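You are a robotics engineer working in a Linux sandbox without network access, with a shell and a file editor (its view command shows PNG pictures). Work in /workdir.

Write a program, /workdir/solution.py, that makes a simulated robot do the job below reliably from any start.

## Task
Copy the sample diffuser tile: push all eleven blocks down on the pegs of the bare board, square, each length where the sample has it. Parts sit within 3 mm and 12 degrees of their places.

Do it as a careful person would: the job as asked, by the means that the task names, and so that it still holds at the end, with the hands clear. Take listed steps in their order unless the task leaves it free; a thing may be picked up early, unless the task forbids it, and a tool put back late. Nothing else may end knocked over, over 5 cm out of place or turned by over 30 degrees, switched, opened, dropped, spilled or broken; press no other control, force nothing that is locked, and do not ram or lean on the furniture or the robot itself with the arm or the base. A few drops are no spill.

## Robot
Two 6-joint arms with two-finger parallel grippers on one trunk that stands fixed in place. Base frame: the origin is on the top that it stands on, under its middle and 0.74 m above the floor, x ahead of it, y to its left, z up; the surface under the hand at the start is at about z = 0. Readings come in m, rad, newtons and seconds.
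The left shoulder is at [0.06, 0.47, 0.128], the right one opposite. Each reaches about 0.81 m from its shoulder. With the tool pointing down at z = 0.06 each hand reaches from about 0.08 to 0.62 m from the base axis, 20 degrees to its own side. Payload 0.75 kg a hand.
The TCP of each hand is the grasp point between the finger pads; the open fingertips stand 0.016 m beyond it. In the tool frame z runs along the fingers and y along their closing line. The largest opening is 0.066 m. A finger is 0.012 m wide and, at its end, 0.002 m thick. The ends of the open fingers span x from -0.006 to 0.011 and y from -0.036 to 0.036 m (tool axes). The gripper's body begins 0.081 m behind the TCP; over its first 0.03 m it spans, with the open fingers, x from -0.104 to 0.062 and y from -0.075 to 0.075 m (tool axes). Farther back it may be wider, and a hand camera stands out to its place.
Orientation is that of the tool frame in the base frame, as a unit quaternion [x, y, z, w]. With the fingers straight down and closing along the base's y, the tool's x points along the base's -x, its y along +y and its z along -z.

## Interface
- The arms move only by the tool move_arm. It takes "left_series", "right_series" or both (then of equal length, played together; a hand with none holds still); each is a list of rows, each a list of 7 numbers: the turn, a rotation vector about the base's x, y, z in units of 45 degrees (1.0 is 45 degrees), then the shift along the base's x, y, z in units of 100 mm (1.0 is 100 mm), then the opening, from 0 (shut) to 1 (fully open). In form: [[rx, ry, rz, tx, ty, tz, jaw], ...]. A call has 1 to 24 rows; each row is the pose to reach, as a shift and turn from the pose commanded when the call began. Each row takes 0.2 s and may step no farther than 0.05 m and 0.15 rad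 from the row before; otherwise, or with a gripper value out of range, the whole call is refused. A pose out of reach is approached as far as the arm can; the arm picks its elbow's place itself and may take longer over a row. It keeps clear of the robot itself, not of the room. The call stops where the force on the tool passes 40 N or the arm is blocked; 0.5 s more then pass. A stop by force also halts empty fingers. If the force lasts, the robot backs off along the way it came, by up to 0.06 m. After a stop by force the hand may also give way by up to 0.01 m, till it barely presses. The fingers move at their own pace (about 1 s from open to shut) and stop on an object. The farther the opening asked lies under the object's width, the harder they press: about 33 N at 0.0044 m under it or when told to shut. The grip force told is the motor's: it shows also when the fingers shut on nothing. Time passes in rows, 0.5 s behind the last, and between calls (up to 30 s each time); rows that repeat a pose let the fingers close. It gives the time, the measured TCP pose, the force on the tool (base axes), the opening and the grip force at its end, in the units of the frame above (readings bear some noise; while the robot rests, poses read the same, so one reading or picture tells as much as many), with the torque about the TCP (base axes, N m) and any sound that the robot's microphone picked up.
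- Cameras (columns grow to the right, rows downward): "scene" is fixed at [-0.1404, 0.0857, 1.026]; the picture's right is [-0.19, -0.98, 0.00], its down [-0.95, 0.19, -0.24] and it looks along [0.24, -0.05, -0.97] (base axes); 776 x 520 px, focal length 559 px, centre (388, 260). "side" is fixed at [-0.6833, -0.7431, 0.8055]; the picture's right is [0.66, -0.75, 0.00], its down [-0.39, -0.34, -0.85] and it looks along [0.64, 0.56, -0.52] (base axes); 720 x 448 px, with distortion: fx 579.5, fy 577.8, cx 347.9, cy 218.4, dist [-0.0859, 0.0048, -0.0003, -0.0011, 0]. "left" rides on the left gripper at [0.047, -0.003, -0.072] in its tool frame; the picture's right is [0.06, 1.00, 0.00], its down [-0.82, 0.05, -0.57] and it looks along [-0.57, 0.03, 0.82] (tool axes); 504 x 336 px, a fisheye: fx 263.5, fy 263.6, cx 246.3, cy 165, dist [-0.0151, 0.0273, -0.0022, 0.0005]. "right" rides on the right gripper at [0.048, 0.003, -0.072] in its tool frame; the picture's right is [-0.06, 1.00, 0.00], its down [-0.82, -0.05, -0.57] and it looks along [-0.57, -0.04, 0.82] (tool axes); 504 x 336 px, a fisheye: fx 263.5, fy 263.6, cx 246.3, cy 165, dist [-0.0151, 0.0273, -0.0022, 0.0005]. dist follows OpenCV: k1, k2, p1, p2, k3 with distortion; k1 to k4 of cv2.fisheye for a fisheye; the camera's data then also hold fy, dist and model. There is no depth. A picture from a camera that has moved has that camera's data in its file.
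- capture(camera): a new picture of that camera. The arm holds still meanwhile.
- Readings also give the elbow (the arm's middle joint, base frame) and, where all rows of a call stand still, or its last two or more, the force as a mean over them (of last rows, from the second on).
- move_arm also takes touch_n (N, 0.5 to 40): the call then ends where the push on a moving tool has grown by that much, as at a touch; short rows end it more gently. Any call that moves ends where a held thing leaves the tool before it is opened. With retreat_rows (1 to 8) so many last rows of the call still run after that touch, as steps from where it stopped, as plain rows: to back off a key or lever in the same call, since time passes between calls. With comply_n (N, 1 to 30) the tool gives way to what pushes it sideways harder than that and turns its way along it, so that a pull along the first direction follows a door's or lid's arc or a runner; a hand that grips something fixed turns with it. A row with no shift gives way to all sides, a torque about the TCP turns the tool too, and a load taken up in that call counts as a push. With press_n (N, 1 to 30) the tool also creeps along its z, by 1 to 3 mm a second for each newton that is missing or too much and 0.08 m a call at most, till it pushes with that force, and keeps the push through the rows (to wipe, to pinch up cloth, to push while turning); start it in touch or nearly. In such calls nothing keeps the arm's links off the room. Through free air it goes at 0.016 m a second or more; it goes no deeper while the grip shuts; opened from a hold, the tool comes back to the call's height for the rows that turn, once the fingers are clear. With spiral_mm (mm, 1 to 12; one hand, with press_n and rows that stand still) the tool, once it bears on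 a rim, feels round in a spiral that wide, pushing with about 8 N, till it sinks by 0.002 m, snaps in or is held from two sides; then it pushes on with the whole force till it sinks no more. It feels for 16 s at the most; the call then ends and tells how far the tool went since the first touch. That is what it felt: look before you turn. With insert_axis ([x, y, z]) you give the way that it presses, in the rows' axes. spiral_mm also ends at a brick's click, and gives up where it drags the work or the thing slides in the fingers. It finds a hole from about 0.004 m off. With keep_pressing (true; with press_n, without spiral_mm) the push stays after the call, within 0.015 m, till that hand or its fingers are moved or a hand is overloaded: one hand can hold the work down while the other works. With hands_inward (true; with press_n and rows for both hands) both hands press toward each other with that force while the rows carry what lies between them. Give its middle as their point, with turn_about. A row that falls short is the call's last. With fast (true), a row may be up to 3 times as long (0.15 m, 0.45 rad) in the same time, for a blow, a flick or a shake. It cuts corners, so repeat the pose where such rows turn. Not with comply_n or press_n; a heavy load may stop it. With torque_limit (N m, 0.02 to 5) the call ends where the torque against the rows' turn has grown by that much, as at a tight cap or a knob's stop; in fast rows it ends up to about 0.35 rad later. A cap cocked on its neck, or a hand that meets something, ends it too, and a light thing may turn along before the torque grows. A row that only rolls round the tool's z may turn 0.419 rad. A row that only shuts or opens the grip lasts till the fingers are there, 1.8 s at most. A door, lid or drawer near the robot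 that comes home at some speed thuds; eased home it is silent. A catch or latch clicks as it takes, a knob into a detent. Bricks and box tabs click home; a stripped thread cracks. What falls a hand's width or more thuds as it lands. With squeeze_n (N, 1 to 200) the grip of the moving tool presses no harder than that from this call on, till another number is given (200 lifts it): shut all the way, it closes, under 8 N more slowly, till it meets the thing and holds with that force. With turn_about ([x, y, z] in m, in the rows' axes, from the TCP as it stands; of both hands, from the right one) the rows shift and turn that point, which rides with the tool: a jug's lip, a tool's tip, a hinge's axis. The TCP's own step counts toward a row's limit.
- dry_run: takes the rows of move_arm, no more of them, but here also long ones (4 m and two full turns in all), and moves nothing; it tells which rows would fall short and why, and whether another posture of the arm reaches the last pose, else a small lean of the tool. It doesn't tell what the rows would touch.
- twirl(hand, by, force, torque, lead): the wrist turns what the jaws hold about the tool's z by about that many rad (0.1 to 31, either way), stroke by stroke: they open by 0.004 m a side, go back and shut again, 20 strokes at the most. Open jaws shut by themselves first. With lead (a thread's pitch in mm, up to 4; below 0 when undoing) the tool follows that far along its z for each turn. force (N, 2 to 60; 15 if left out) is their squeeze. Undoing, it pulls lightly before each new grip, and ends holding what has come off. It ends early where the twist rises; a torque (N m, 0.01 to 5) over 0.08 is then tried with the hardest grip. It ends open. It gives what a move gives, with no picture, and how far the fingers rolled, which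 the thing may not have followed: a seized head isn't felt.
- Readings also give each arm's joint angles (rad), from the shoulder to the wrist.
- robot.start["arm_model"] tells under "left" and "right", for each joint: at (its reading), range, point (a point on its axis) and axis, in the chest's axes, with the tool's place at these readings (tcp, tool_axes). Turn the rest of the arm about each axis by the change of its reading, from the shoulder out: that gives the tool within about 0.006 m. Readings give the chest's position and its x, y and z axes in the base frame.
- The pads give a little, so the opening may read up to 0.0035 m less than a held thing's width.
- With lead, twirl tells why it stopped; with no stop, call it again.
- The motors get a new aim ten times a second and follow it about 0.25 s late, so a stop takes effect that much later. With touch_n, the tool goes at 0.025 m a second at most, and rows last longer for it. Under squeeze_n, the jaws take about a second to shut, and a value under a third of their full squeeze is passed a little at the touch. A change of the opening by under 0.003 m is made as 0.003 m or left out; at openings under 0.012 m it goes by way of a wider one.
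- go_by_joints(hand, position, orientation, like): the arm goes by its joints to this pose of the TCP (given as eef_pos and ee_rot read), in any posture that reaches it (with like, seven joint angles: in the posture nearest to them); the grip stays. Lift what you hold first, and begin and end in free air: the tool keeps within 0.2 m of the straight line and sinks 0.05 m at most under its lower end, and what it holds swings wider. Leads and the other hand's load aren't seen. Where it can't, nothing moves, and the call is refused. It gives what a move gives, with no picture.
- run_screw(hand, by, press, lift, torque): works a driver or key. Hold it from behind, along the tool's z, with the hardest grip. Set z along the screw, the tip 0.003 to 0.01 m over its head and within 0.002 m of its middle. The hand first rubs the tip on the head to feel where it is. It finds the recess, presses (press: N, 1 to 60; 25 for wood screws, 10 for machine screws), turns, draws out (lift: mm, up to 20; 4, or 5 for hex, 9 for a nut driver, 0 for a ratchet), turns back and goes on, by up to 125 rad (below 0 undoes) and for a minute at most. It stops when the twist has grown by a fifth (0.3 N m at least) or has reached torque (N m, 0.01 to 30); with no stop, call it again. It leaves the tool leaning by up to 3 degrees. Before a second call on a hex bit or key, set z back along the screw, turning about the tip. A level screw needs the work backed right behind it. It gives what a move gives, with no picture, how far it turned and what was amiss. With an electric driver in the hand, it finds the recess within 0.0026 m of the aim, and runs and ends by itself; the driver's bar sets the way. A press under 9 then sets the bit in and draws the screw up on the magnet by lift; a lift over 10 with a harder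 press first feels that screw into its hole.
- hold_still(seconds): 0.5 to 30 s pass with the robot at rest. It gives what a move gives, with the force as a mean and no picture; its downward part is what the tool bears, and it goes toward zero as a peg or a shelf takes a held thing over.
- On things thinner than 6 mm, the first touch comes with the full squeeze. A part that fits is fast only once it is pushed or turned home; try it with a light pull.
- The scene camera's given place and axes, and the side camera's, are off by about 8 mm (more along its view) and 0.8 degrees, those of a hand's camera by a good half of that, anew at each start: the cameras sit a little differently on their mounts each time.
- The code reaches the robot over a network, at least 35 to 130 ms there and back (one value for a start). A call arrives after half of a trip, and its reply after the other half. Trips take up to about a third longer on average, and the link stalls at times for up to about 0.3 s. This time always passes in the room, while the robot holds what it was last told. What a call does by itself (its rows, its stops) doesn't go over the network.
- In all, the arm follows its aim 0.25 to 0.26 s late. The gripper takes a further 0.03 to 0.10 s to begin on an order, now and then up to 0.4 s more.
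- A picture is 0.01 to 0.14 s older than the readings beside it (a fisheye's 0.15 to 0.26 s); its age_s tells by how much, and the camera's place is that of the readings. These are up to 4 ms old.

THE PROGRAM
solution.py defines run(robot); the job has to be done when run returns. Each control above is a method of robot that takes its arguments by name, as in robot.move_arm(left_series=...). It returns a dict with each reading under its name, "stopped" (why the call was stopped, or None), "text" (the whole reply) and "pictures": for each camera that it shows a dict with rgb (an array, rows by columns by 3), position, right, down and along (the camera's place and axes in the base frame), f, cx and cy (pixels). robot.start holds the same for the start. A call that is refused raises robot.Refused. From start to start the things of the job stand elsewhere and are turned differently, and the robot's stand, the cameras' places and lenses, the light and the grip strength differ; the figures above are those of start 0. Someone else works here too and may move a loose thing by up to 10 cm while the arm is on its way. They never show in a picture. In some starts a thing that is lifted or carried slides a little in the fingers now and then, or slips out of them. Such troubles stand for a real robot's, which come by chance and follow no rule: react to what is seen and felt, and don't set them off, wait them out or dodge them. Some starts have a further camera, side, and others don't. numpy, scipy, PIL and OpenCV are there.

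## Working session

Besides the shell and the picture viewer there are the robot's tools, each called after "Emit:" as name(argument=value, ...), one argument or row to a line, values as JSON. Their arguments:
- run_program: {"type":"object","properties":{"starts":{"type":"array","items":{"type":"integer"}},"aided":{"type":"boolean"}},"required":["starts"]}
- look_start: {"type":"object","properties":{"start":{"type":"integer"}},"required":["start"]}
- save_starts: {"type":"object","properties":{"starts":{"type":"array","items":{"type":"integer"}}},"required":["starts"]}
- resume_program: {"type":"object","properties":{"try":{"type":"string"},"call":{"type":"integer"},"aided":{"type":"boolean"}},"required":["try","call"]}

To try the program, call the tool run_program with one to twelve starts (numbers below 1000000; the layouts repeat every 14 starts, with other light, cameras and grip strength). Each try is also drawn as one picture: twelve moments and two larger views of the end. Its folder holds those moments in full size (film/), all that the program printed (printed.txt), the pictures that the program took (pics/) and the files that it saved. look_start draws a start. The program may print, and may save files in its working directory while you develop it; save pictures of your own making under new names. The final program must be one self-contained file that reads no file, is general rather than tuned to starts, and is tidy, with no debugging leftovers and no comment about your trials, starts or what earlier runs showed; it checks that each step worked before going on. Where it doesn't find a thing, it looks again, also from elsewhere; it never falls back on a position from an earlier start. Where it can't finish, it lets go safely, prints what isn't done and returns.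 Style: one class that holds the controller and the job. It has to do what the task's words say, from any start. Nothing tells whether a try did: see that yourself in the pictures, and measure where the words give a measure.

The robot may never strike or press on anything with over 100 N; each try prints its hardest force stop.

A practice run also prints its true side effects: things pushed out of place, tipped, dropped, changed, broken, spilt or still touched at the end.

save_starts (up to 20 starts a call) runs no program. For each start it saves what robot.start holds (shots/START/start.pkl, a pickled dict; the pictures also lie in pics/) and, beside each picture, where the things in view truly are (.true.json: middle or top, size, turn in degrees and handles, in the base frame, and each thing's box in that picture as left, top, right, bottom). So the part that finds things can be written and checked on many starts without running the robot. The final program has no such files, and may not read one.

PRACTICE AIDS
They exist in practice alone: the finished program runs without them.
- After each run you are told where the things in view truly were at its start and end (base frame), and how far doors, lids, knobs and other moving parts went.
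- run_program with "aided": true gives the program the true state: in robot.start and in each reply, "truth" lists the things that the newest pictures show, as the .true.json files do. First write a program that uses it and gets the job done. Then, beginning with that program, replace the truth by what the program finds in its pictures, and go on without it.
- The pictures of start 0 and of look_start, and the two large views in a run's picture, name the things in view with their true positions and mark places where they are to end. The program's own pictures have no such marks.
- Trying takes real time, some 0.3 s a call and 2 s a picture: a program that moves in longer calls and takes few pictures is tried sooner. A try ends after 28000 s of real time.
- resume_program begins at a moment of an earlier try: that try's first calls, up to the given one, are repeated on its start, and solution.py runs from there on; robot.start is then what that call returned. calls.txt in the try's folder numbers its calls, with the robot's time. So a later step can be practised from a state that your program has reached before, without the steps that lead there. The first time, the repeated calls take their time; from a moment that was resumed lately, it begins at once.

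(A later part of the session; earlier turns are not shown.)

```bash
cd /workdir; ls; ls src dev runs; cat src/a_head.py
```

```text
__pycache__
dev
pics
runs
shots
solution.py
src
start0
tmp
dev:
k0.py
lib.py
mk.sh
moves.py
plot.py
t1.py
t10.py
t11.py
t12.py
t13.py
t14.py
t15.py
t16.py
t17.py
t18.py
t2.py
t20.py
t3.py
t4.py
t5.py
t6.py
t7.py
t8.py
t9.py
v0.py
v1.py
v2.py
v3.py
x0.py
x1.py
x2.py
x3.py
x4.py
x5.py
x5h.py
x6.py

runs:
002_start2
003_start2
004_start0
005_start0
005_start3
005_start5
006_start12
007_start1
010_start1
011_start15

src:
a_head.py
b_see.py
"""Copy the sample diffuser tile: seat all eleven blocks on the pegs of the bare board.

The program keeps a map of the table. Each picture is fitted to that map by the edges of the blocks and
the board, which gives the true place of the hand and of the block that it holds. Blocks are seated from
short to long, so that the fingers always stay above the neighbours.
"""
import itertools
from types import SimpleNamespace as Record

import cv2
import numpy as np
from scipy.optimize import linear_sum_assignment
from scipy.spatial.transform import Rotation

# The kit, in metres. A block's frame lies in the middle of its drilled end, with z along its length.
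SIDE = 0.036
LENGTH = {'beige': 0.030, 'orange': 0.055, 'teal': 0.080, 'brown': 0.105}
PLATE = (0.138, 0.176, 0.018)
PEG_HEIGHT, PEG_RADIUS = 0.012, 0.0038
CELLS = np.array([(0.038 * i, 0.038 * j, PLATE[2]) for i in (1, 0, -1) for j in (1.5, 0.5, -0.5, -1.5)])
CARTON = (0.16, 0.24, 0.12)
SIGN_STEPS = ((0.0, 0.16, 0.07), (0.017, 0.126, 0.14), (0.027, 0.066, 0.213))  # middle, depth, height
SIGN_WIDTH = 0.22
SIGN_CELLS = CELLS[:, :1] * (0.70, 0, 1.10) + CELLS[:, 1:2] * (0, 1.32, 0) + (-0.026, 0, 0.10)

# Colours relative to the table: chroma (log R/G, log G/B) from and to, its spread, log brightness range.
PAINT = (('table', (-0.01, -0.03), (0.02, 0.03), 0.045, (-0.9, 0.5)),
         ('dark', (-0.02, -0.03), (0.07, 0.09), 0.07, (-4.0, -0.9)),
         ('beige', (0.06, 0.15), (0.13, 0.28), 0.045, (-1.0, 0.7)),
         ('beige', (0.13, 0.28), (0.22, 0.44), 0.045, (-1.6, -0.1)),
         ('orange', (0.21, 0.40), (0.35, 0.60), 0.055, (-0.2, 0.4)),
         ('orange', (0.35, 0.58), (0.65, 0.95), 0.08, (-1.8, 0.2)),
         ('brown', (0.24, 0.17), (0.46, 0.36), 0.05, (-2.4, -0.3)),
         ('teal', (-0.35, 0.01), (-1.2, 0.08), 0.09, (-2.2, 0.3)))

# The robot. FINGER is the outline of one shut finger as the hand camera sees it, in the tool frame.
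JOINTS = [0, 1, 3, 4, 5, 6]
FINGERTIP, PAD = 0.016, 0.010
FULL_OPENING, OPENING = 0.066, 0.057
FINGER = 1e-3 * np.array([(-31.6, -7.1, -60), (-5, 0, 16), (5, 0, 16), (5, -1.3, 16), (14, -21.8, -30),
                          (21, -22, -42), (21, -90, -42), (-10, -90, -90), (-40, -9.3, -84)])
PLAY = 1e-3 * np.array([4.5, 11, 8.5, 1.5, 2.5, 4])  # first guess of each joint's friction lag (rad)
SCATTER = 1e-3 * np.array([1.2, 2.5, 2.5, 1, 1.5, 1.5])  # how far from its aim a joint comes to rest
DOWN = np.diag([-1.0, 1.0, -1.0, 1.0])
UP = np.array([0.0, 0.0, 1.0])
DEGREE = np.pi / 180


# ---------------------------------------------------------------------------------------------- geometry

def pose(position=(0, 0, 0), rotation=(0, 0, 0)):
    """A 4x4 pose (or a stack of them) from a position and a rotation vector."""
    position, rotation = np.broadcast_arrays(np.asarray(position, float), np.asarray(rotation, float))
    T = np.tile(np.eye(4), position.shape[:-1] + (1, 1))
    T[..., :3, :3] = Rotation.from_rotvec(rotation.copy()).as_matrix()
    T[..., :3, 3] = position
    return T


def frame(axes, position):
    """The pose whose x, y and z axes are nearest to the given ones."""
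    u, _, v = np.linalg.svd(np.transpose(axes))
    T = pose(position)
    T[:3, :3] = u @ v
    return T


def on_table(x, y, yaw):
    return pose((x, y, 0), yaw * UP)


def raised(T, height):
    return pose(height * UP) @ T


def invert(T):
    return np.linalg.inv(T)


def apply(T, points):
    return np.asarray(points) @ np.swapaxes(T[..., :3, :3], -1, -2) + T[..., None, :3, 3]


def gap(A, B):
    """The shift and the turn, along the base's axes, that take pose B to pose A."""
    turn = Rotation.from_matrix(A[..., :3, :3] @ np.swapaxes(B[..., :3, :3], -1, -2)).as_rotvec()
    return np.concatenate([A[..., :3, 3] - B[..., :3, 3], turn], -1)


def shifted(T, change, pivot=None):
    """Pose T after a shift and a turn about the pivot (its own origin if none is given)."""
    pivot = T[..., :3, 3] if pivot is None else pivot
    return pose(pivot + change[..., :3], change[..., 3:]) @ pose(-pivot) @ T


def yaw_of(T):
    return np.arctan2(T[1, 0], T[0, 0])


def wrapped(angle, period=np.pi / 2):
    return (angle + period / 2) % period - period / 2


def grid(*axes):
    return np.stack(np.meshgrid(*axes, indexing='ij'), -1)


def box(kind, size, T):
    """A body: a box that stands on its frame. The tag makes bodies compare by identity."""
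    half = np.array([size[0] / 2, size[1] / 2, 0])
    return Record(tag=object(), kind=kind, T=T, low=-half, high=half + size[2] * UP, pegs=[])


def block(kind, T):
    return box(kind, (SIDE, SIDE, LENGTH[kind]), T)


def corners(body):
    return apply(body.T, list(itertools.product(*zip(body.low, body.high))))


def middle(body):
    return corners(body).mean(0)


def upright(body):
    return body.T[2, 2] > 0.98


def hits(body, eye, rays):
    """How far along each ray it meets the body; infinite where it misses."""
    R = body.T[:3, :3]
    origin, direction = (eye - body.T[:3, 3]) @ R, rays @ R + 1e-12
    a, b = (body.low - origin) / direction, (body.high - origin) / direction
    enter, leave = np.minimum(a, b).max(-1), np.maximum(a, b).min(-1)
    return np.where((enter < leave) & (enter > 0), enter, np.inf)


# -------------------------------------------------------------------------------------------- kinematics

def forward(arm, q):
    """Tool poses and Jacobians for a stack of joint angles."""
    T = pose(np.zeros((len(q), 3)))
    points, axes = [], []
    for point, axis, angle in zip(arm.points, arm.axes, (q - arm.at).T):
        points.append(apply(T, [point])[:, 0])
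        axes.append(T[:, :3, :3] @ axis)
        T = T @ pose(point, angle[:, None] * axis) @ pose(-point)
    T = T @ arm.home
    columns = [np.c_[np.cross(axis, T[:, :3, 3] - point), axis] for point, axis in zip(points, axes)]
    return T, np.stack(columns, -1)


def inverse(arm, poses, seed=None):
    """Joint angles for a stack of tool poses, and which of the poses are in reach."""
    if seed is None:
        out, rest = poses[:, :2, 3] - arm.points[0, :2], arm.home[:2, 3] - arm.points[0, :2]
        swing = wrapped(np.arctan2(out[:, 1], out[:, 0]) - np.arctan2(rest[1], rest[0]), 2 * np.pi)
        q = np.tile([0.0, 0.2, 1.3, 0.0, 1.6, 0.0], (len(poses), 1))
        q[:, 0] = arm.at[0] + swing * arm.axes[0, 2]
        T, J = forward(arm, q)
        q[:, 5] = gap(poses, T)[:, 5] * J[:, 5, 5]
    else:
        q = np.broadcast_to(seed, (len(poses), 6)).copy()
    for _ in range(16):
        T, J = forward(arm, q)
        error = gap(poses, T)
        if np.abs(error).max() < 1e-6:
            break
        Jt = np.swapaxes(J, 1, 2)
        step = np.linalg.solve(Jt @ J + 1e-6 * np.eye(6), Jt @ error[..., None])[..., 0]
        q += step / np.maximum(1, np.abs(step).max(1, keepdims=True) / 0.4)
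        q[:, 2] = np.maximum(q[:, 2], arm.limits[2, 0])
    if seed is None:
        q[:, 5] = wrapped(q[:, 5], 2 * np.pi)
    spare = np.minimum(q - arm.limits[:, 0], arm.limits[:, 1] - q).min(1)
    return q, (np.abs(error).max(1) < 1e-4) & (spare > 0.1)


def gripper_points(opening):
    """Points on the undersides of the fingers, the camera and the gripper's body, in the tool frame."""
    points = []
    for back in np.linspace(0, 0.07, 8):
        for x, y in itertools.product((-0.005 - 0.36 * back, 0.005 + 0.24 * back), (0, 0.002 + 0.42 * back)):
            points += [(x, side * (opening / 2 + min(y, 0.025)), FINGERTIP - back) for side in (-1, 1)]
    rail = grid(np.linspace(-0.035, 0.035, 5), np.linspace(-0.075, 0.075, 9), [-0.081])
    bracket = grid(np.linspace(-0.104, 0.062, 10), np.linspace(-0.04, 0.04, 5), [-0.081])
    camera = grid([0.035, 0.06], [-0.015, 0.015], [-0.062])
    rear = grid([-0.04, 0.04], [-0.04, 0.04], [-0.12, -0.16, -0.2])
    return np.concatenate([points] + [part.reshape(-1, 3) for part in (rail, bracket, camera, rear)])


def relief(bodies, margin):
    """A function that tells how high the bodies stand within the margin of any points."""
    origin, cell = np.array([-0.3, -0.7]), 0.002
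    heights = np.zeros((700, 550), np.float32)
    for body in sorted(bodies, key=lambda b: corners(b)[:, 2].max()):
        points = corners(body)
        hull = cv2.convexHull(np.int32(np.round(16 * (points[:, :2] - origin) / cell)))
        cv2.fillConvexPoly(heights, hull, points[:, 2].max() + PEG_HEIGHT * bool(body.pegs), shift=4)
    width = 2 * int(margin / cell) + 1
    heights = cv2.dilate(heights, cv2.getStructuringElement(cv2.MORPH_ELLIPSE, (width, width)))

    def height_at(points):
        index = np.clip(np.round((points[..., :2] - origin) / cell).astype(int), 0, (549, 699))
        return heights[index[..., 1], index[..., 0]]
    return height_at
```

```bash
cd /workdir; cat src/b_see.py
```

```text
# ---------------------------------------------------------------------------------------------- pictures

def camera_pose(picture):
    return frame([picture['right'], picture['down'], picture['along']], picture['position'])


def project(picture, points):
    """Pixels of points given in the camera's frame; far outside the picture for those behind it."""
    depth = np.maximum(points[..., 2:], 1e-4)
    flat = points[..., :2] / depth
    radius = np.linalg.norm(flat, axis=-1, keepdims=True) + 1e-12
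    if picture.get('model') == 'fisheye':
        angle = np.arctan(radius)
        flat = flat / radius * angle * np.polyval([*picture['dist'][::-1], 1], angle ** 2)
    elif picture.get('dist') is not None:
        k1, k2, _, _, k3 = picture['dist']
        flat = flat * np.polyval([k3, k2, k1, 1], np.minimum(radius, 1.2) ** 2)
    return flat * (picture['f'], picture.get('fy', picture['f'])) + (picture['cx'], picture['cy'])


def pixels(view, points):
    return project(view.picture, (points - view.T[:3, 3]) @ view.T[:3, :3])


def sample(image, spots):
    """Interpolated values of an image at any array of pixels."""
    flat = np.clip(spots, -10, 1e4).astype(np.float32).reshape(-1, 2)
    rows = np.concatenate([flat, np.zeros((512 - len(flat) % 512, 2), np.float32)]).reshape(-1, 512, 2)
    values = cv2.remap(image, rows, None, cv2.INTER_LINEAR, borderMode=cv2.BORDER_CONSTANT)
    return values.reshape(-1, *image.shape[2:])[:len(flat)].reshape(spots.shape[:-1] + image.shape[2:])


def make_view(picture, T, white=None):
    """A picture with the camera's pose and, for each paint, how likely each pixel is to show it."""
    rgb = picture['rgb'].astype(np.float32)
    view = Record(picture=picture, T=T, rgb=cv2.GaussianBlur(rgb, (0, 0), 0.6), clear=np.ones_like(rgb[..., 0]))
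    view.clear[:3] = view.clear[-3:] = view.clear[:, :3] = view.clear[:, -3:] = 0
    soft = cv2.GaussianBlur(rgb, (0, 0), 0.9)
    colour = np.log(soft + 5) @ np.float32([[1, 0, 1 / 3], [-1, 1, 1 / 3], [0, -1, 1 / 3]])
    spots = pixels(view, grid(np.arange(-0.06, 0.56, 0.005), np.arange(-0.5, 0.5, 0.005), [0.0]))
    view.white = table_colour(sample(colour, spots)[sample(view.clear, spots) > 0.5], white)
    colour -= view.white

    # Overexposed wood has lost part of its chroma; give it back.
    burnt = np.clip((soft - 232) / 12, 0, 1) * np.clip(colour[..., 1:2] / 0.04 - 1, 0, 1)
    colour[..., 1] += burnt[..., 1] * np.maximum(0.2 - colour[..., 1], 0)
    colour[..., 0] += burnt[..., 0] * np.maximum(0.5 * colour[..., 1] - colour[..., 0], 0)

    red, yellow, light = cv2.split(colour)
    likeness = {}
    for kind, (r0, y0), (r1, y1), spread, bounds in PAINT:
        along = ((red - r0) * (r1 - r0) + (yellow - y0) * (y1 - y0)) / ((r1 - r0) ** 2 + (y1 - y0) ** 2)
        along = np.clip(along, 0, 1)
        miss = ((red - r0 - along * (r1 - r0)) ** 2 + (yellow - y0 - along * (y1 - y0)) ** 2) / spread ** 2
        miss = 1 + (miss + ((light - np.clip(light, *bounds)) / 0.15) ** 2) / 4
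        likeness[kind] = np.maximum(likeness.get(kind, 0), 1 / (miss * miss * miss))
    total = sum(likeness.values()) + 0.03
    view.paint = {kind: value / total for kind, value in likeness.items()}
    return view


def table_colour(colours, known):
    """The commonest nearly grey colour; once that is known, only its brightness is taken anew."""
    if known is not None:
        alike = (np.hypot(*(colours - known)[:, :2].T) < 0.04) & (np.abs(colours[:, 2] - known[2]) < 0.6)
        return np.float32([*known[:2], np.median(colours[alike, 2])]) if alike.sum() > 100 else known
    colours = colours[colours[:, 2] > np.percentile(colours[:, 2], 90) - 0.8]
    counts, edges, _ = np.histogram2d(colours[:, 0], colours[:, 1], 40, [[-0.25, 0.25]] * 2)
    peak = np.unravel_index(cv2.GaussianBlur(counts, (0, 0), 1.2).argmax(), counts.shape)
    return np.median(colours[np.hypot(*(colours[:, :2] - edges[list(peak)] - 0.006).T) < 0.035], 0)


def cover(view, polygon):
    """Leave a polygon of the picture, and a few pixels round it, out of account."""
    mask = cv2.fillPoly(np.zeros(view.clear.shape, np.uint8), [np.int32(np.round(polygon))], 1)
    free = 1 - cv2.dilate(mask, np.ones((7, 7)))
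    view.clear = view.clear * free
    view.paint = {kind: value * free for kind, value in view.paint.items()}


def finger_line(opening, side, places):
    """Points along a finger's outline; whole numbers among the places are its corners."""
    points = np.stack([np.interp(places, np.arange(len(FINGER)), column) for column in FINGER.T], 1)
    return (points - (0, opening / 2, 0)) * (1, side, 1)


def calibrate_mount(pictures, mount, opening):
    """The hand camera's true pose in the tool frame, from where the dark fingers appear."""
    brightest = np.max([picture['rgb'].max(2) for picture in pictures], 0).astype(np.float32)
    light = np.log(cv2.GaussianBlur(brightest, (0, 0), 0.7) + 10)
    places = np.r_[2:16, 24:30] / 8 + 1 / 16
    points, ahead = (apply(invert(mount), np.concatenate([finger_line(opening, side, places + lead)
                                                          for side in (1, -1)])) for lead in (0, 0.01))
    along = project(pictures[0], ahead) - project(pictures[0], points)
    outward = along[:, ::-1] * (1, -1) / np.linalg.norm(along, axis=1, keepdims=True)
    outward[:len(places)] *= -1
    best = np.zeros(3)
    for step, span in ((0.002, 5), (0.0005, 2), (0.0001, 1)):
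        shifts = best + step * grid(*[np.arange(-9, 10)] * 3).reshape(-1, 3)
        spots = project(pictures[0], points + shifts[:, None])
        contrast = sample(light, spots + span * outward) - sample(light, spots - span * outward)
        best = shifts[np.clip(contrast, -0.8, 0.8).mean(1).argmax()]
    return mount @ pose(-best)


# ------------------------------------------------------------------------------- finding things by colour

def votes(view, kind, points):
    """Near 1 where points show this paint, near -1 where they show the table, else (or unseen) near 0."""
    paint = view.paint['beige'] + view.paint['orange'] if kind == 'card' else view.paint[kind]
    return sample(paint - view.paint['table'], pixels(view, points))


def columns(view, kind, feet, height):
    """Votes for upright columns of this paint and height that stand on the given points."""
    levels = height * np.linspace(0.05, 0.95, 2 + int(height / 0.03))
    return np.min([votes(view, kind, feet + level * UP) for level in levels], 0)


def footprints(views, kind, size, most, step=0.002):
    """Scores (2 at best) and poses of the likeliest places for a box of this paint and size."""
    half = np.array(size[:2]) / 2
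    soft = 0.003 + 0.08 * half.min()
    feet = grid(np.arange(-0.16, 0.7, step), np.arange(-0.65, 0.65, step), [0.0])[:, :, 0]
    filled = np.clip(sum(columns(view, kind, feet, size[2]) for view in views), -1, 1)
    reach = int((np.hypot(*half) + 3 * soft) / step)
    window = grid(*[step * np.arange(-reach, reach + 1)] * 2)
    period = np.pi / 2 if size[0] == size[1] else np.pi
    yaws = np.arange(-period / 2, period / 2, soft / half.max() * 0.8)
    scores = []
    for yaw in yaws:
        beyond = (np.abs(window @ on_table(0, 0, yaw)[:2, :2]) - half).max(-1) / soft
        core, ring = np.clip(-beyond, 0, 1) * (beyond > -4), np.clip(beyond, 0, 1) * (beyond < 2.6)
        inner, outer = (cv2.filter2D(filled, -1, np.float32(part / part.sum())) for part in (core, ring))
        scores.append(inner - outer - 0.5 * np.abs(inner + outer))
    scores = np.array(scores)
    best, found = scores.max(0), []
    for _ in range(most):
        i, j = np.unravel_index(best.argmax(), best.shape)
        found.append((best[i, j], on_table(*feet[i, j, :2], yaws[scores[:, i, j].argmax()])))
        cv2.circle(best, (int(j), int(i)), int(1.6 * half.min() / step), -2, -1)
    return found


def rim_votes(view, body, inset, shifts=np.zeros((1, 3))):
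    """Votes for a ring of columns just within a body's sides (beyond them for a negative inset)."""
    size = body.high - body.low - (2 * inset, 2 * inset, 0)
    feet = grid(*[np.linspace(-s / 2, s / 2, 3 + int(s / 0.04)) for s in size[:2]], [0.0])[:, :, 0]
    feet = np.concatenate([feet[0], feet[-1], feet[1:-1, 0], feet[1:-1, -1]])
    ends = [apply(body.T, feet + part * size[2] * UP) + shifts[:, None] for part in (0.1, 0.9)]
    return np.minimum(*[votes(view, body.kind, points) for points in ends])


def align(view, bodies, spread):
    """Slide the camera over the table, by some spreads at most, till the bodies' colours match best."""
    steps = np.arange(-3 * spread, 3.01 * spread, min(0.003, spread / 2))
    shifts = grid(steps, steps, [0.0]).reshape(-1, 3)
    score = -((shifts / spread) ** 2).sum(1)
    for body in bodies:
        score += rim_votes(view, body, 0.004, shifts).sum(1) - rim_votes(view, body, -0.005, shifts).sum(1)
    view.T = pose(-shifts[score.argmax()]) @ view.T


def read_tile(views, T):
    """The block on each cell of a tile at pose T that explains the pictures best, and how well."""
    kinds = list(LENGTH)
    plate, depths, paints = box('beige', PLATE, T), [], []
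    probes = apply(T, grid(*[np.arange(-0.09, 0.09, 0.008)] * 2, np.arange(0.01, 0.13, 0.022)).reshape(-1, 3))
    for view in views:
        eye = view.T[:3, 3]
        depths.append([[hits(block(kind, T @ pose(cell)), eye, probes - eye) for kind in kinds] for cell in CELLS]
                      + [[hits(plate, eye, probes - eye)] * len(kinds)])
        paints.append([sample(view.paint[kind], pixels(view, probes)) for kind in kinds + ['table']])
    depths, paints = np.concatenate(depths, -1), np.concatenate(paints, -1)
    gain = paints[:-1] - paints[-1]

    def merit(choice):
        depth = depths[np.arange(len(choice)), choice]
        seen = gain[choice[depth.argmin(0)], np.arange(depth.shape[1])]
        return (seen - 0.3 * paints.sum(0))[np.isfinite(depth.min(0))].sum()

    choice = np.zeros(len(CELLS) + 1, int)
    for cell in list(range(len(CELLS)))[::-1] * 3:
        trials = [np.where(np.arange(len(choice)) == cell, k, choice) for k in range(len(kinds))]
        choice = max(trials, key=merit)
    return merit(choice) - merit(0 * choice), [kinds[k] for k in choice[:-1]]


def find_sign(views, pattern):
    """How well (1 at best) the sign shows this pattern, and its pose."""
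    places = grid(np.arange(0.15, 0.62, 0.008), np.arange(-0.6, 0.6, 0.008), [0.0]).reshape(-1, 3)
    best = (0, None)
    for yaw in np.arange(-60, 61, 8) * DEGREE:
        cells = zip(pattern, apply(on_table(0, 0, yaw), SIGN_CELLS))
        seen = np.array([[votes(view, kind, places + cell) for view in views] for kind, cell in cells if kind])
        score = (seen.max(1) + seen.mean(1) + np.minimum(seen.min(1), 0)).mean(0) / 2
        if score.max() > best[0]:
            best = (score.max(), on_table(*places[score.argmax(), :2], yaw))
    return best


# ------------------------------------------------------------------------------- measuring things by edges

def outline(body, view, spacing):
    """Points on the edges and peg feet that face the camera: body frame, direction, peg number or -1."""
    eye, focal = apply(invert(body.T), [view.T[:3, 3]])[0], view.picture['f']
    bounds, rows = np.array([body.low, body.high]), [np.zeros((0, 7))]
    for k, a, b in itertools.product(range(3), (0, 1), (0, 1)):
        i, j = (k + 1) % 3, (k + 2) % 3
        if (eye[i] > bounds[a, i]) == a or (eye[j] > bounds[b, j]) == b:
            ends = bounds.copy()
            ends[:, i], ends[:, j] = bounds[a, i], bounds[b, j]
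            rays = (ends - eye) / np.linalg.norm(ends - eye, axis=1, keepdims=True)
            count = int(focal * np.linalg.norm(rays[0] - rays[1]) / spacing)
            points = ends[0] + np.outer(np.arange(count) + 0.5, ends[1] - ends[0]) / max(count, 1)
            rows.append(np.c_[points, np.tile([*np.eye(3)[k], -1], (count, 1))])
    for peg in body.pegs:
        to_eye = eye - CELLS[peg]
        radius = focal * PEG_RADIUS / np.linalg.norm(to_eye)
        if radius > 3.5:
            arc = np.arctan2(to_eye[1], to_eye[0]) + np.linspace(-1.4, 1.4, int(3 * radius / spacing) + 2)
            out = np.c_[np.cos(arc), np.sin(arc), 0 * arc]
            rows.append(np.c_[CELLS[peg] + PEG_RADIUS * out, np.cross(UP, out), np.full(len(arc), peg)])
    rows = np.concatenate(rows)
    return rows[:, :3], rows[:, 3:6], rows[:, 6].astype(int)


def find_edges(view, bodies, reach):
    """For points on the visible edges of the bodies: the likeliest places across them, within reach."""
    eye = view.T[:3, 3]
    parts = [outline(body, view, 3.0 if reach < 5 else 5.0) for body in bodies]
    owner = np.concatenate([np.full(len(part[0]), i) for i, part in enumerate(parts)])
    local, along, peg = (np.concatenate(column) for column in zip(*parts))
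    poses = np.array([body.T for body in bodies])[owner]
    points = apply(poses, local[:, None])[:, 0]
    along = (poses[:, :3, :3] @ along[..., None])[..., 0]
    spots = pixels(view, points)
    seen = sample(view.clear, spots) > 0.9
    seen[seen] = np.min([hits(body, eye, points[seen] - eye) for body in bodies], 0) > 0.995
    owner, local, along, peg, points, spots = (a[seen] for a in (owner, local, along, peg, points, spots))

    tangent = pixels(view, points + 1e-4 * along) - spots
    tangent /= np.linalg.norm(tangent, axis=1, keepdims=True) + 1e-12
    normal = tangent[:, ::-1] * (1, -1)
    offsets = np.arange(-reach - 1, reach + 1.01, 0.5)
    line = spots[:, None] + offsets[:, None] * normal[:, None]
    profile = sum(sample(view.rgb, line + k * tangent[:, None]) for k in (-1, 0, 1)) / 3
    line, light = line[:, 2:-2], profile[:, 1:-1].mean(2)
    slope = np.linalg.norm(profile[:, 2:] - profile[:, :-2], axis=2)
    before, here, after = slope[:, :-2], slope[:, 1:-1], slope[:, 2:]
    peak = (here > before) & (here >= after)
    place = offsets[2:-2] + 0.25 * (before - after) / np.where(peak, before - 2 * here + after, -1)
    strength = here ** 2 / (light[:, 1:-1] + 10)
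    weight = peak * (strength > 0.09) * strength / (strength + 0.5) * sample(view.clear, line)
    weight[peg >= 0] *= (light[:, 2:] < light[:, :-2])[peg >= 0]

    # An edge counts for more where the paints on its two sides are those that the map predicts.
    across = np.cross(along, points - eye)
    across *= np.linalg.norm(points - eye, axis=1, keepdims=True) / view.picture['f'] / (
        np.linalg.norm(across, axis=1, keepdims=True) + 1e-12)
    across *= np.sign(((pixels(view, points + across) - spots) * normal).sum(1, keepdims=True))
    kinds = np.array([body.kind for body in bodies])
    for side in (-2.5, 2.5):
        depth = np.array([hits(body, eye, points + side * across - eye) for body in bodies])
        on_body = np.isfinite(depth.min(0))
        expected = np.where(on_body, kinds[depth.argmin(0)], kinds[owner])
        for kind in set(kinds):
            these = (expected == kind) & (peg < 0)
            match = sample(view.paint[kind], line[these] + side * normal[these, None])
            weight[these] *= np.where(on_body[these, None], np.clip(2 * match, 0.05, 1), 1 - 0.8 * match)
    best = np.argsort(-weight, 1)[:, :4]
    return Record(owner=owner, local=local, peg=peg, spots=spots, normal=normal,
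                  place=np.take_along_axis(place, best, 1), weight=np.take_along_axis(weight, best, 1))


def fit(view, bodies, groups, reaches=(12, 6, 3, 2)):
    """Move groups of bodies, or the camera, till the bodies' edges lie on those in the picture.

    A group is its members (None for the camera), the point that it turns about, and how far it is
    expected to shift and turn. Returns the edge points, marked by whether an edge was found on them.
    """
    first = [body.T for body in bodies], view.T
    change = np.zeros((len(groups), 6))
    prior = np.concatenate([1 / np.maximum(spread, 1e-7) ** 2 for _, _, spread in groups])
    members = [None if group is None else [bodies.index(body) for body in group] for group, _, _ in groups]
    for reach in reaches:
        edges = find_edges(view, bodies, reach)
        for blur in np.geomspace(0.6 * reach, max(0.45, 0.17 * reach), 4):
            points = apply(np.array([body.T for body in bodies])[edges.owner], edges.local[:, None])[:, 0]
            moved = [((pixels(view, points + step) - edges.spots) * edges.normal).sum(1)
                     for step in np.r_[np.zeros((1, 3)), 1e-5 * np.eye(3)]]
            slope = (np.stack(moved[1:], 1) - moved[0][:, None]) / 1e-5
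            J = np.concatenate([np.c_[slope, np.cross(points - pivot, slope)]
                                * (-1 if group is None else np.isin(edges.owner, group)[:, None])
                                for group, (_, pivot, _) in zip(members, groups)], 1)
            miss = edges.place - moved[0][:, None]
            belief = edges.weight * np.exp(-0.5 * (miss / blur) ** 2)
            total = belief.sum(1)
            weighted = J.T * total / (total + 0.08) / (2 * blur) ** 2
            pull = weighted @ ((belief * miss).sum(1) / (total + 1e-9)) - prior * change.ravel()
            change += np.linalg.solve(weighted @ J + np.diag(prior), pull).reshape(-1, 6)
            poses, view.T = list(first[0]), first[1]
            for group, (_, pivot, _), step in zip(members, groups, change):
                motion = shifted(np.eye(4), step, pivot)
                if group is None:
                    view.T = motion @ view.T
                for i in group or ():
                    poses[i] = motion @ poses[i]
            for body, T in zip(bodies, poses):
                body.T = T
    edges.found = total > 0.06
    return edges


def support(edges, bodies, chosen):
    """The share of the chosen bodies' visible edges that was found; small if few of them are in view."""
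    found = edges.found[np.isin(edges.owner, [bodies.index(body) for body in chosen if body in bodies])]
    return found.sum() / max(len(found), 20)


def spread(shift=0.0, rise=0.0, tilt=0.0, yaw=0.0):
    return np.array([shift, shift, rise, tilt * DEGREE, tilt * DEGREE, yaw * DEGREE])
```

```bash
cd /workdir; cat dev/k0.py; echo ------; cat dev/x5h.py; echo ------; cat dev/x6.py; echo -----; cat dev/t20.py; cat dev/mk.sh
```

```text
from v0 import *
JOINTS=[0,1,3,4,5,6]
def arm_of(start,h):
    m=start['arm_model'][h]
    chest=pose(np.array(start['chest axes']).T,start['chest position'])
    ax=np.array(m['axis'])[JOINTS]@chest[:3,:3].T
    u,_,v=np.linalg.svd(np.array(m['tool_axes']).T)
    return NS(at=np.array(m['at'])[JOINTS],range=np.array(m['range'])[JOINTS],point=app(chest,np.array(m['point'])[JOINTS]),
              axis=ax/np.linalg.norm(ax,axis=1,keepdims=True),home=chest@pose(u@v,m['tcp']))
def fk(a,q):
    T=np.eye(4);P=[];A=[]
    Rs=Rot.from_rotvec(a.axis*(q-a.at)[:,None]).as_matrix()
    for p,w,R in zip(a.point,a.axis,Rs):
        P.append(app(T,p));A.append(T[:3,:3]@w)
        T=T@pose(R,p-R@p)
    T=T@a.home;A=np.array(A)
    return T,np.r_[np.cross(A,T[:3,3]-np.array(P)).T,A.T]
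def diff(A,B): return np.r_[A[:3,3]-B[:3,3],lg(A[:3,:3]@B[:3,:3].T)]
def ik(a,T,q):
    q=np.array(q,float)
    for _ in range(40):
        F,J=fk(a,q);e=diff(T,F)
        if np.abs(e).max()<1e-6: break
        d=np.linalg.solve(J.T@J+1e-6*np.eye(6),J.T@e)
        q=np.clip(q+d/max(1,np.abs(d).max()/.4),a.range[:,0],a.range[:,1])
    return q,np.abs(e).max()
------
def yaw_of(T): return np.arctan2(T[1,0],T[0,0])
class Z(Y):
    def view(s,h):
        v=s.look(h);mask_fingers(v,s.mount[h],s.last[h+'_gripper_width']);return v
    def calib(s,h):
        p=s.call('capture',camera=h)['pictures'][h]
        s.given={h:s.mount[h]}
        M,sc=calibrate([p,s.r.start['pictures'][h]],s.mount[h],s.last[h+'_gripper_width'])
        print('mount',(M-s.mount[h])[:3,3]*1000,sc);s.mount[h]=M
    def look(s,h):
        p=s.call('capture',camera=h)['pictures'][h]
        v=make_view(p);v.read=v.T@inv(s.given[h])
        v.T=shift(v.read,s.E[h])@s.mount[h]
        return v
    def find(s,h,B,k,use=None,held=None,coarse=True,reaches=(12,6,3,2),quiet=False):
        v=s.view(h);b=B[k];use=use or [k]
        if coarse:
            f=footprints(v,b.kind,b.hi-b.lo,b.T[:2,3],(.04,.04),yaw_of(b.T)+np.radians(np.arange(-9,10,3)),most=1)
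            print('  coarse',np.array(f))
            if f: v.T=b.T@inv(pose(rz(f[0][3]),(f[0][1],f[0][2],0)))@v.T
        free=[(['eye'],v.read[:3,3],np.eye(3),np.r_[[.01]*3,[.06]*3])]
        if held is not None:
            held.T=v.T@held.incam; n=len(B);B=B+[held];use=use+[n]
            free=[(['eye',n],)+free[0][1:],([n],(v.T@inv(s.mount[h]))[:3,3],np.eye(3),np.r_[[.004]*3,[.06]*3])]
        res=fit(v,B,use,free,reaches=reaches)
        s.E[h]=diff(v.T@inv(s.mount[h]),v.read)
        if held is not None: held.incam=inv(v.T)@held.T
        if not quiet: print('  look',len(LOG)-1,'E',s.E[h]*U,{k:(int(a),int(b)) for k,(a,b) in res.share.items()},round(res.rms,2))
        if not quiet: cv2.imwrite(f'fit{len(LOG)-1:03d}.png',draw(v,res,2))
        return v
------

PLAY=np.array([4,12,10,2.5,4,5])*1e-3
def run(robot):
    x=Z(robot);rng=np.random.default_rng(1)
    try:
        B=bodies_of(robot.start['truth'])
        for h in ('right','left'):
            T=x.cmd[h].copy();T[2,3]=0.24;x.play(h,x.line(x.cmd[h],T))
            T=pose(down(0),(0.2,.3 if h=='left' else -.3,.26));x.play(h,x.line(x.cmd[h],T))
        h='left';x.calib(h)
        x.step(h,B[0].T@pose(down(0),(-.04,0.03,0.2)))
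        x.find(h,B,0)
        for kind,cell,N in (('beige',(-1,.5),14),('brown',(0,.5),14)):
            k=max((i for i,b in enumerate(B) if i and b.kind==kind),key=lambda i:B[i].T[1,3]-B[i].T[0,3]*.5)
            b=B[k];L=LENGTH[kind]
            yaw=(np.arctan2(b.T[1,0],b.T[0,0])+np.pi/4)%(np.pi/2)-np.pi/4
            G=pose(down(yaw),(*b.T[:2,3],L-0.001))
            up=lambda T,z:pose(t=(0,0,z))@T
            x.step(h,up(G,0.21-L));x.step(h,up(G,0.08));x.find(h,B,k)
            x.servo(h,up(G,0.035),0.002,3);x.find(h,B,k)
            x.servo(h,G,0.001,4);v=x.find(h,B,k,coarse=False)
            b.incam=inv(v.T)@b.T
            x.jaw[h]=0.;x.play(h,[x.cmd[h]]*3);print('grip',x.last[h+'_gripper_width'],x.last[h+'_grip_force'],x.last[h+'_contact_force'])
            B.pop(k)
            x.step(h,up(G,0.22-L))
            v=x.view(h);b.T=v.T@b.incam
            res=fit(v,[b],[0],[([0],(v.T@inv(x.mount[h]))[:3,3],np.eye(3),np.r_[[.004]*3,[.06]*3])],reaches=(20,10,5,3,2))
            b.incam=inv(v.T)@b.T;print('inhand change',res.x*U,'bottom in tool',(x.mount[h]@b.incam)[:3,3]*1000)
            rel=inv(B[0].T)@b.T
            def goal(z,d=(0,0)):
                yw=round(np.arctan2(rel[1,0],rel[0,0])/(np.pi/2))*np.pi/2
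                return B[0].T@pose(rz(yw),(cell[0]*PITCH+d[0],cell[1]*PITCH+d[1],z))@inv(x.mount[h]@b.incam)
            x.step(h,goal(0.2-L));x.step(h,goal(0.06));x.find(h,B,0,held=b,coarse=False,reaches=(20,10,5,3,2))
            def report(tag=''):
                x.find(h,B,0,held=b,coarse=False,reaches=(10,5,3,2),quiet=True)
                r=inv(B[0].T@pose(t=(cell[0]*PITCH,cell[1]*PITCH,THICK)))@b.T
                print('  ',len(LOG)-1,tag,'rel',r[:3,3]*1000,'tilt',r[:2,2]*57.3,'yaw %.1f'%((np.degrees(np.arctan2(r[1,0],r[0,0]))+45)%90-45),'F',np.array(x.last[h+'_contact_force']),'inh',(x.mount[h]@b.incam)[:3,3]*1000)
                return r
            for n in range(N+1):
                a=rng.uniform(0,6.28);d=np.array([np.cos(a),np.sin(a)])*(.001+.003*rng.random() if n<N else .0035)
                print('aim',d*1000)
                x.step(h,goal(0.052,d));x.step(h,goal(0.042,d));report()
                x.step(h,goal(0.036,d));report()
                x.step(h,goal(0.0315,d));report()
                if n==N: break
                x.play(h,[up(x.cmd[h],-0.005)]*2);report('c')
                x.play(h,[up(x.cmd[h],-0.004)]*2);r=report('c')
                if r[2,3]<0.004: break
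            if r[2,3]>0.004:
                rep=x.play(h,[x.cmd[h]]*4,press_n=22,spiral_mm=5);report('spiral');x.cmd[h]=x.read(h)
            x.jaw[h]=0.75;x.play(h,[x.cmd[h]]*4)
            x.step(h,up(x.true(h),0.03))
            x.jaw[h]=1.
            x.step(h,up(x.true(h),0.05))
            B.append(b)
            x.find(h,B,0,[0,len(B)-1],coarse=False)
            x.step(h,up(x.true(h),0.06))
    finally:
        pickle.dump(LOG,open('log.pkl','wb'))
-----
from lib import *
import pickle,json,time
np.set_printoptions(precision=2,suppress=True,linewidth=200)
PAT='teal beige brown orange beige brown beige teal orange beige teal beige'.split()
for s in range(0,54):
    st=pickle.load(open(f'../shots/{s}/start.pkl','rb'))
    tr={x['name']:x for x in json.load(open(f'../shots/{s%14}/pics/000_side.true.json'))['things']} if 0 else {x['name']:x for k in range(s%14,54,14) for x in json.load(open(f'../shots/{k}/pics/000_scene.true.json'))['things']}
    p=st['pictures']['scene'];t0=time.time();v=make_view(p,camera_pose(p));t1=time.time()
    f=footprints([v],'beige',PLATE,5,.003);t2=time.time()
    r=[read_tile([v],T) for sc,T in f];t3=time.time()
    k=int(np.argmax([x[0] for x in r]))
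    e=f[0][1][:2,3]-tr['pegged diffuser board']['centre'][:2]
    pat=list(PAT);pat[6]=None
    sg=find_sign([v],pat);t4=time.time()
    c=footprints([v],'card',CARTON,1,.005)[0]
    print(s,np.array([x[0] for x in f]),np.array([x[0] for x in r]).round(),(f[k][1][:2,3]-e-tr['sample diffuser tile']['centre'][:2])*1000,sum(a!=b for a,b in zip(PAT,r[k][1])),'sign %.2f'%sg[0],((sg[1][:2,3]-e-tr['sample sign']['centre'][:2])*1000).round(),'carton %.2f'%c[0],c[1][:2,3])
print(np.diff([t0,t1,t2,t3,t4]))
#!/bin/bash
# concatenate dev modules into solution.py
cat "$@" | grep -v '^from [a-z][a-z0-9_]* import \*' > ../solution.py
python3 -m py_compile ../solution.py
```

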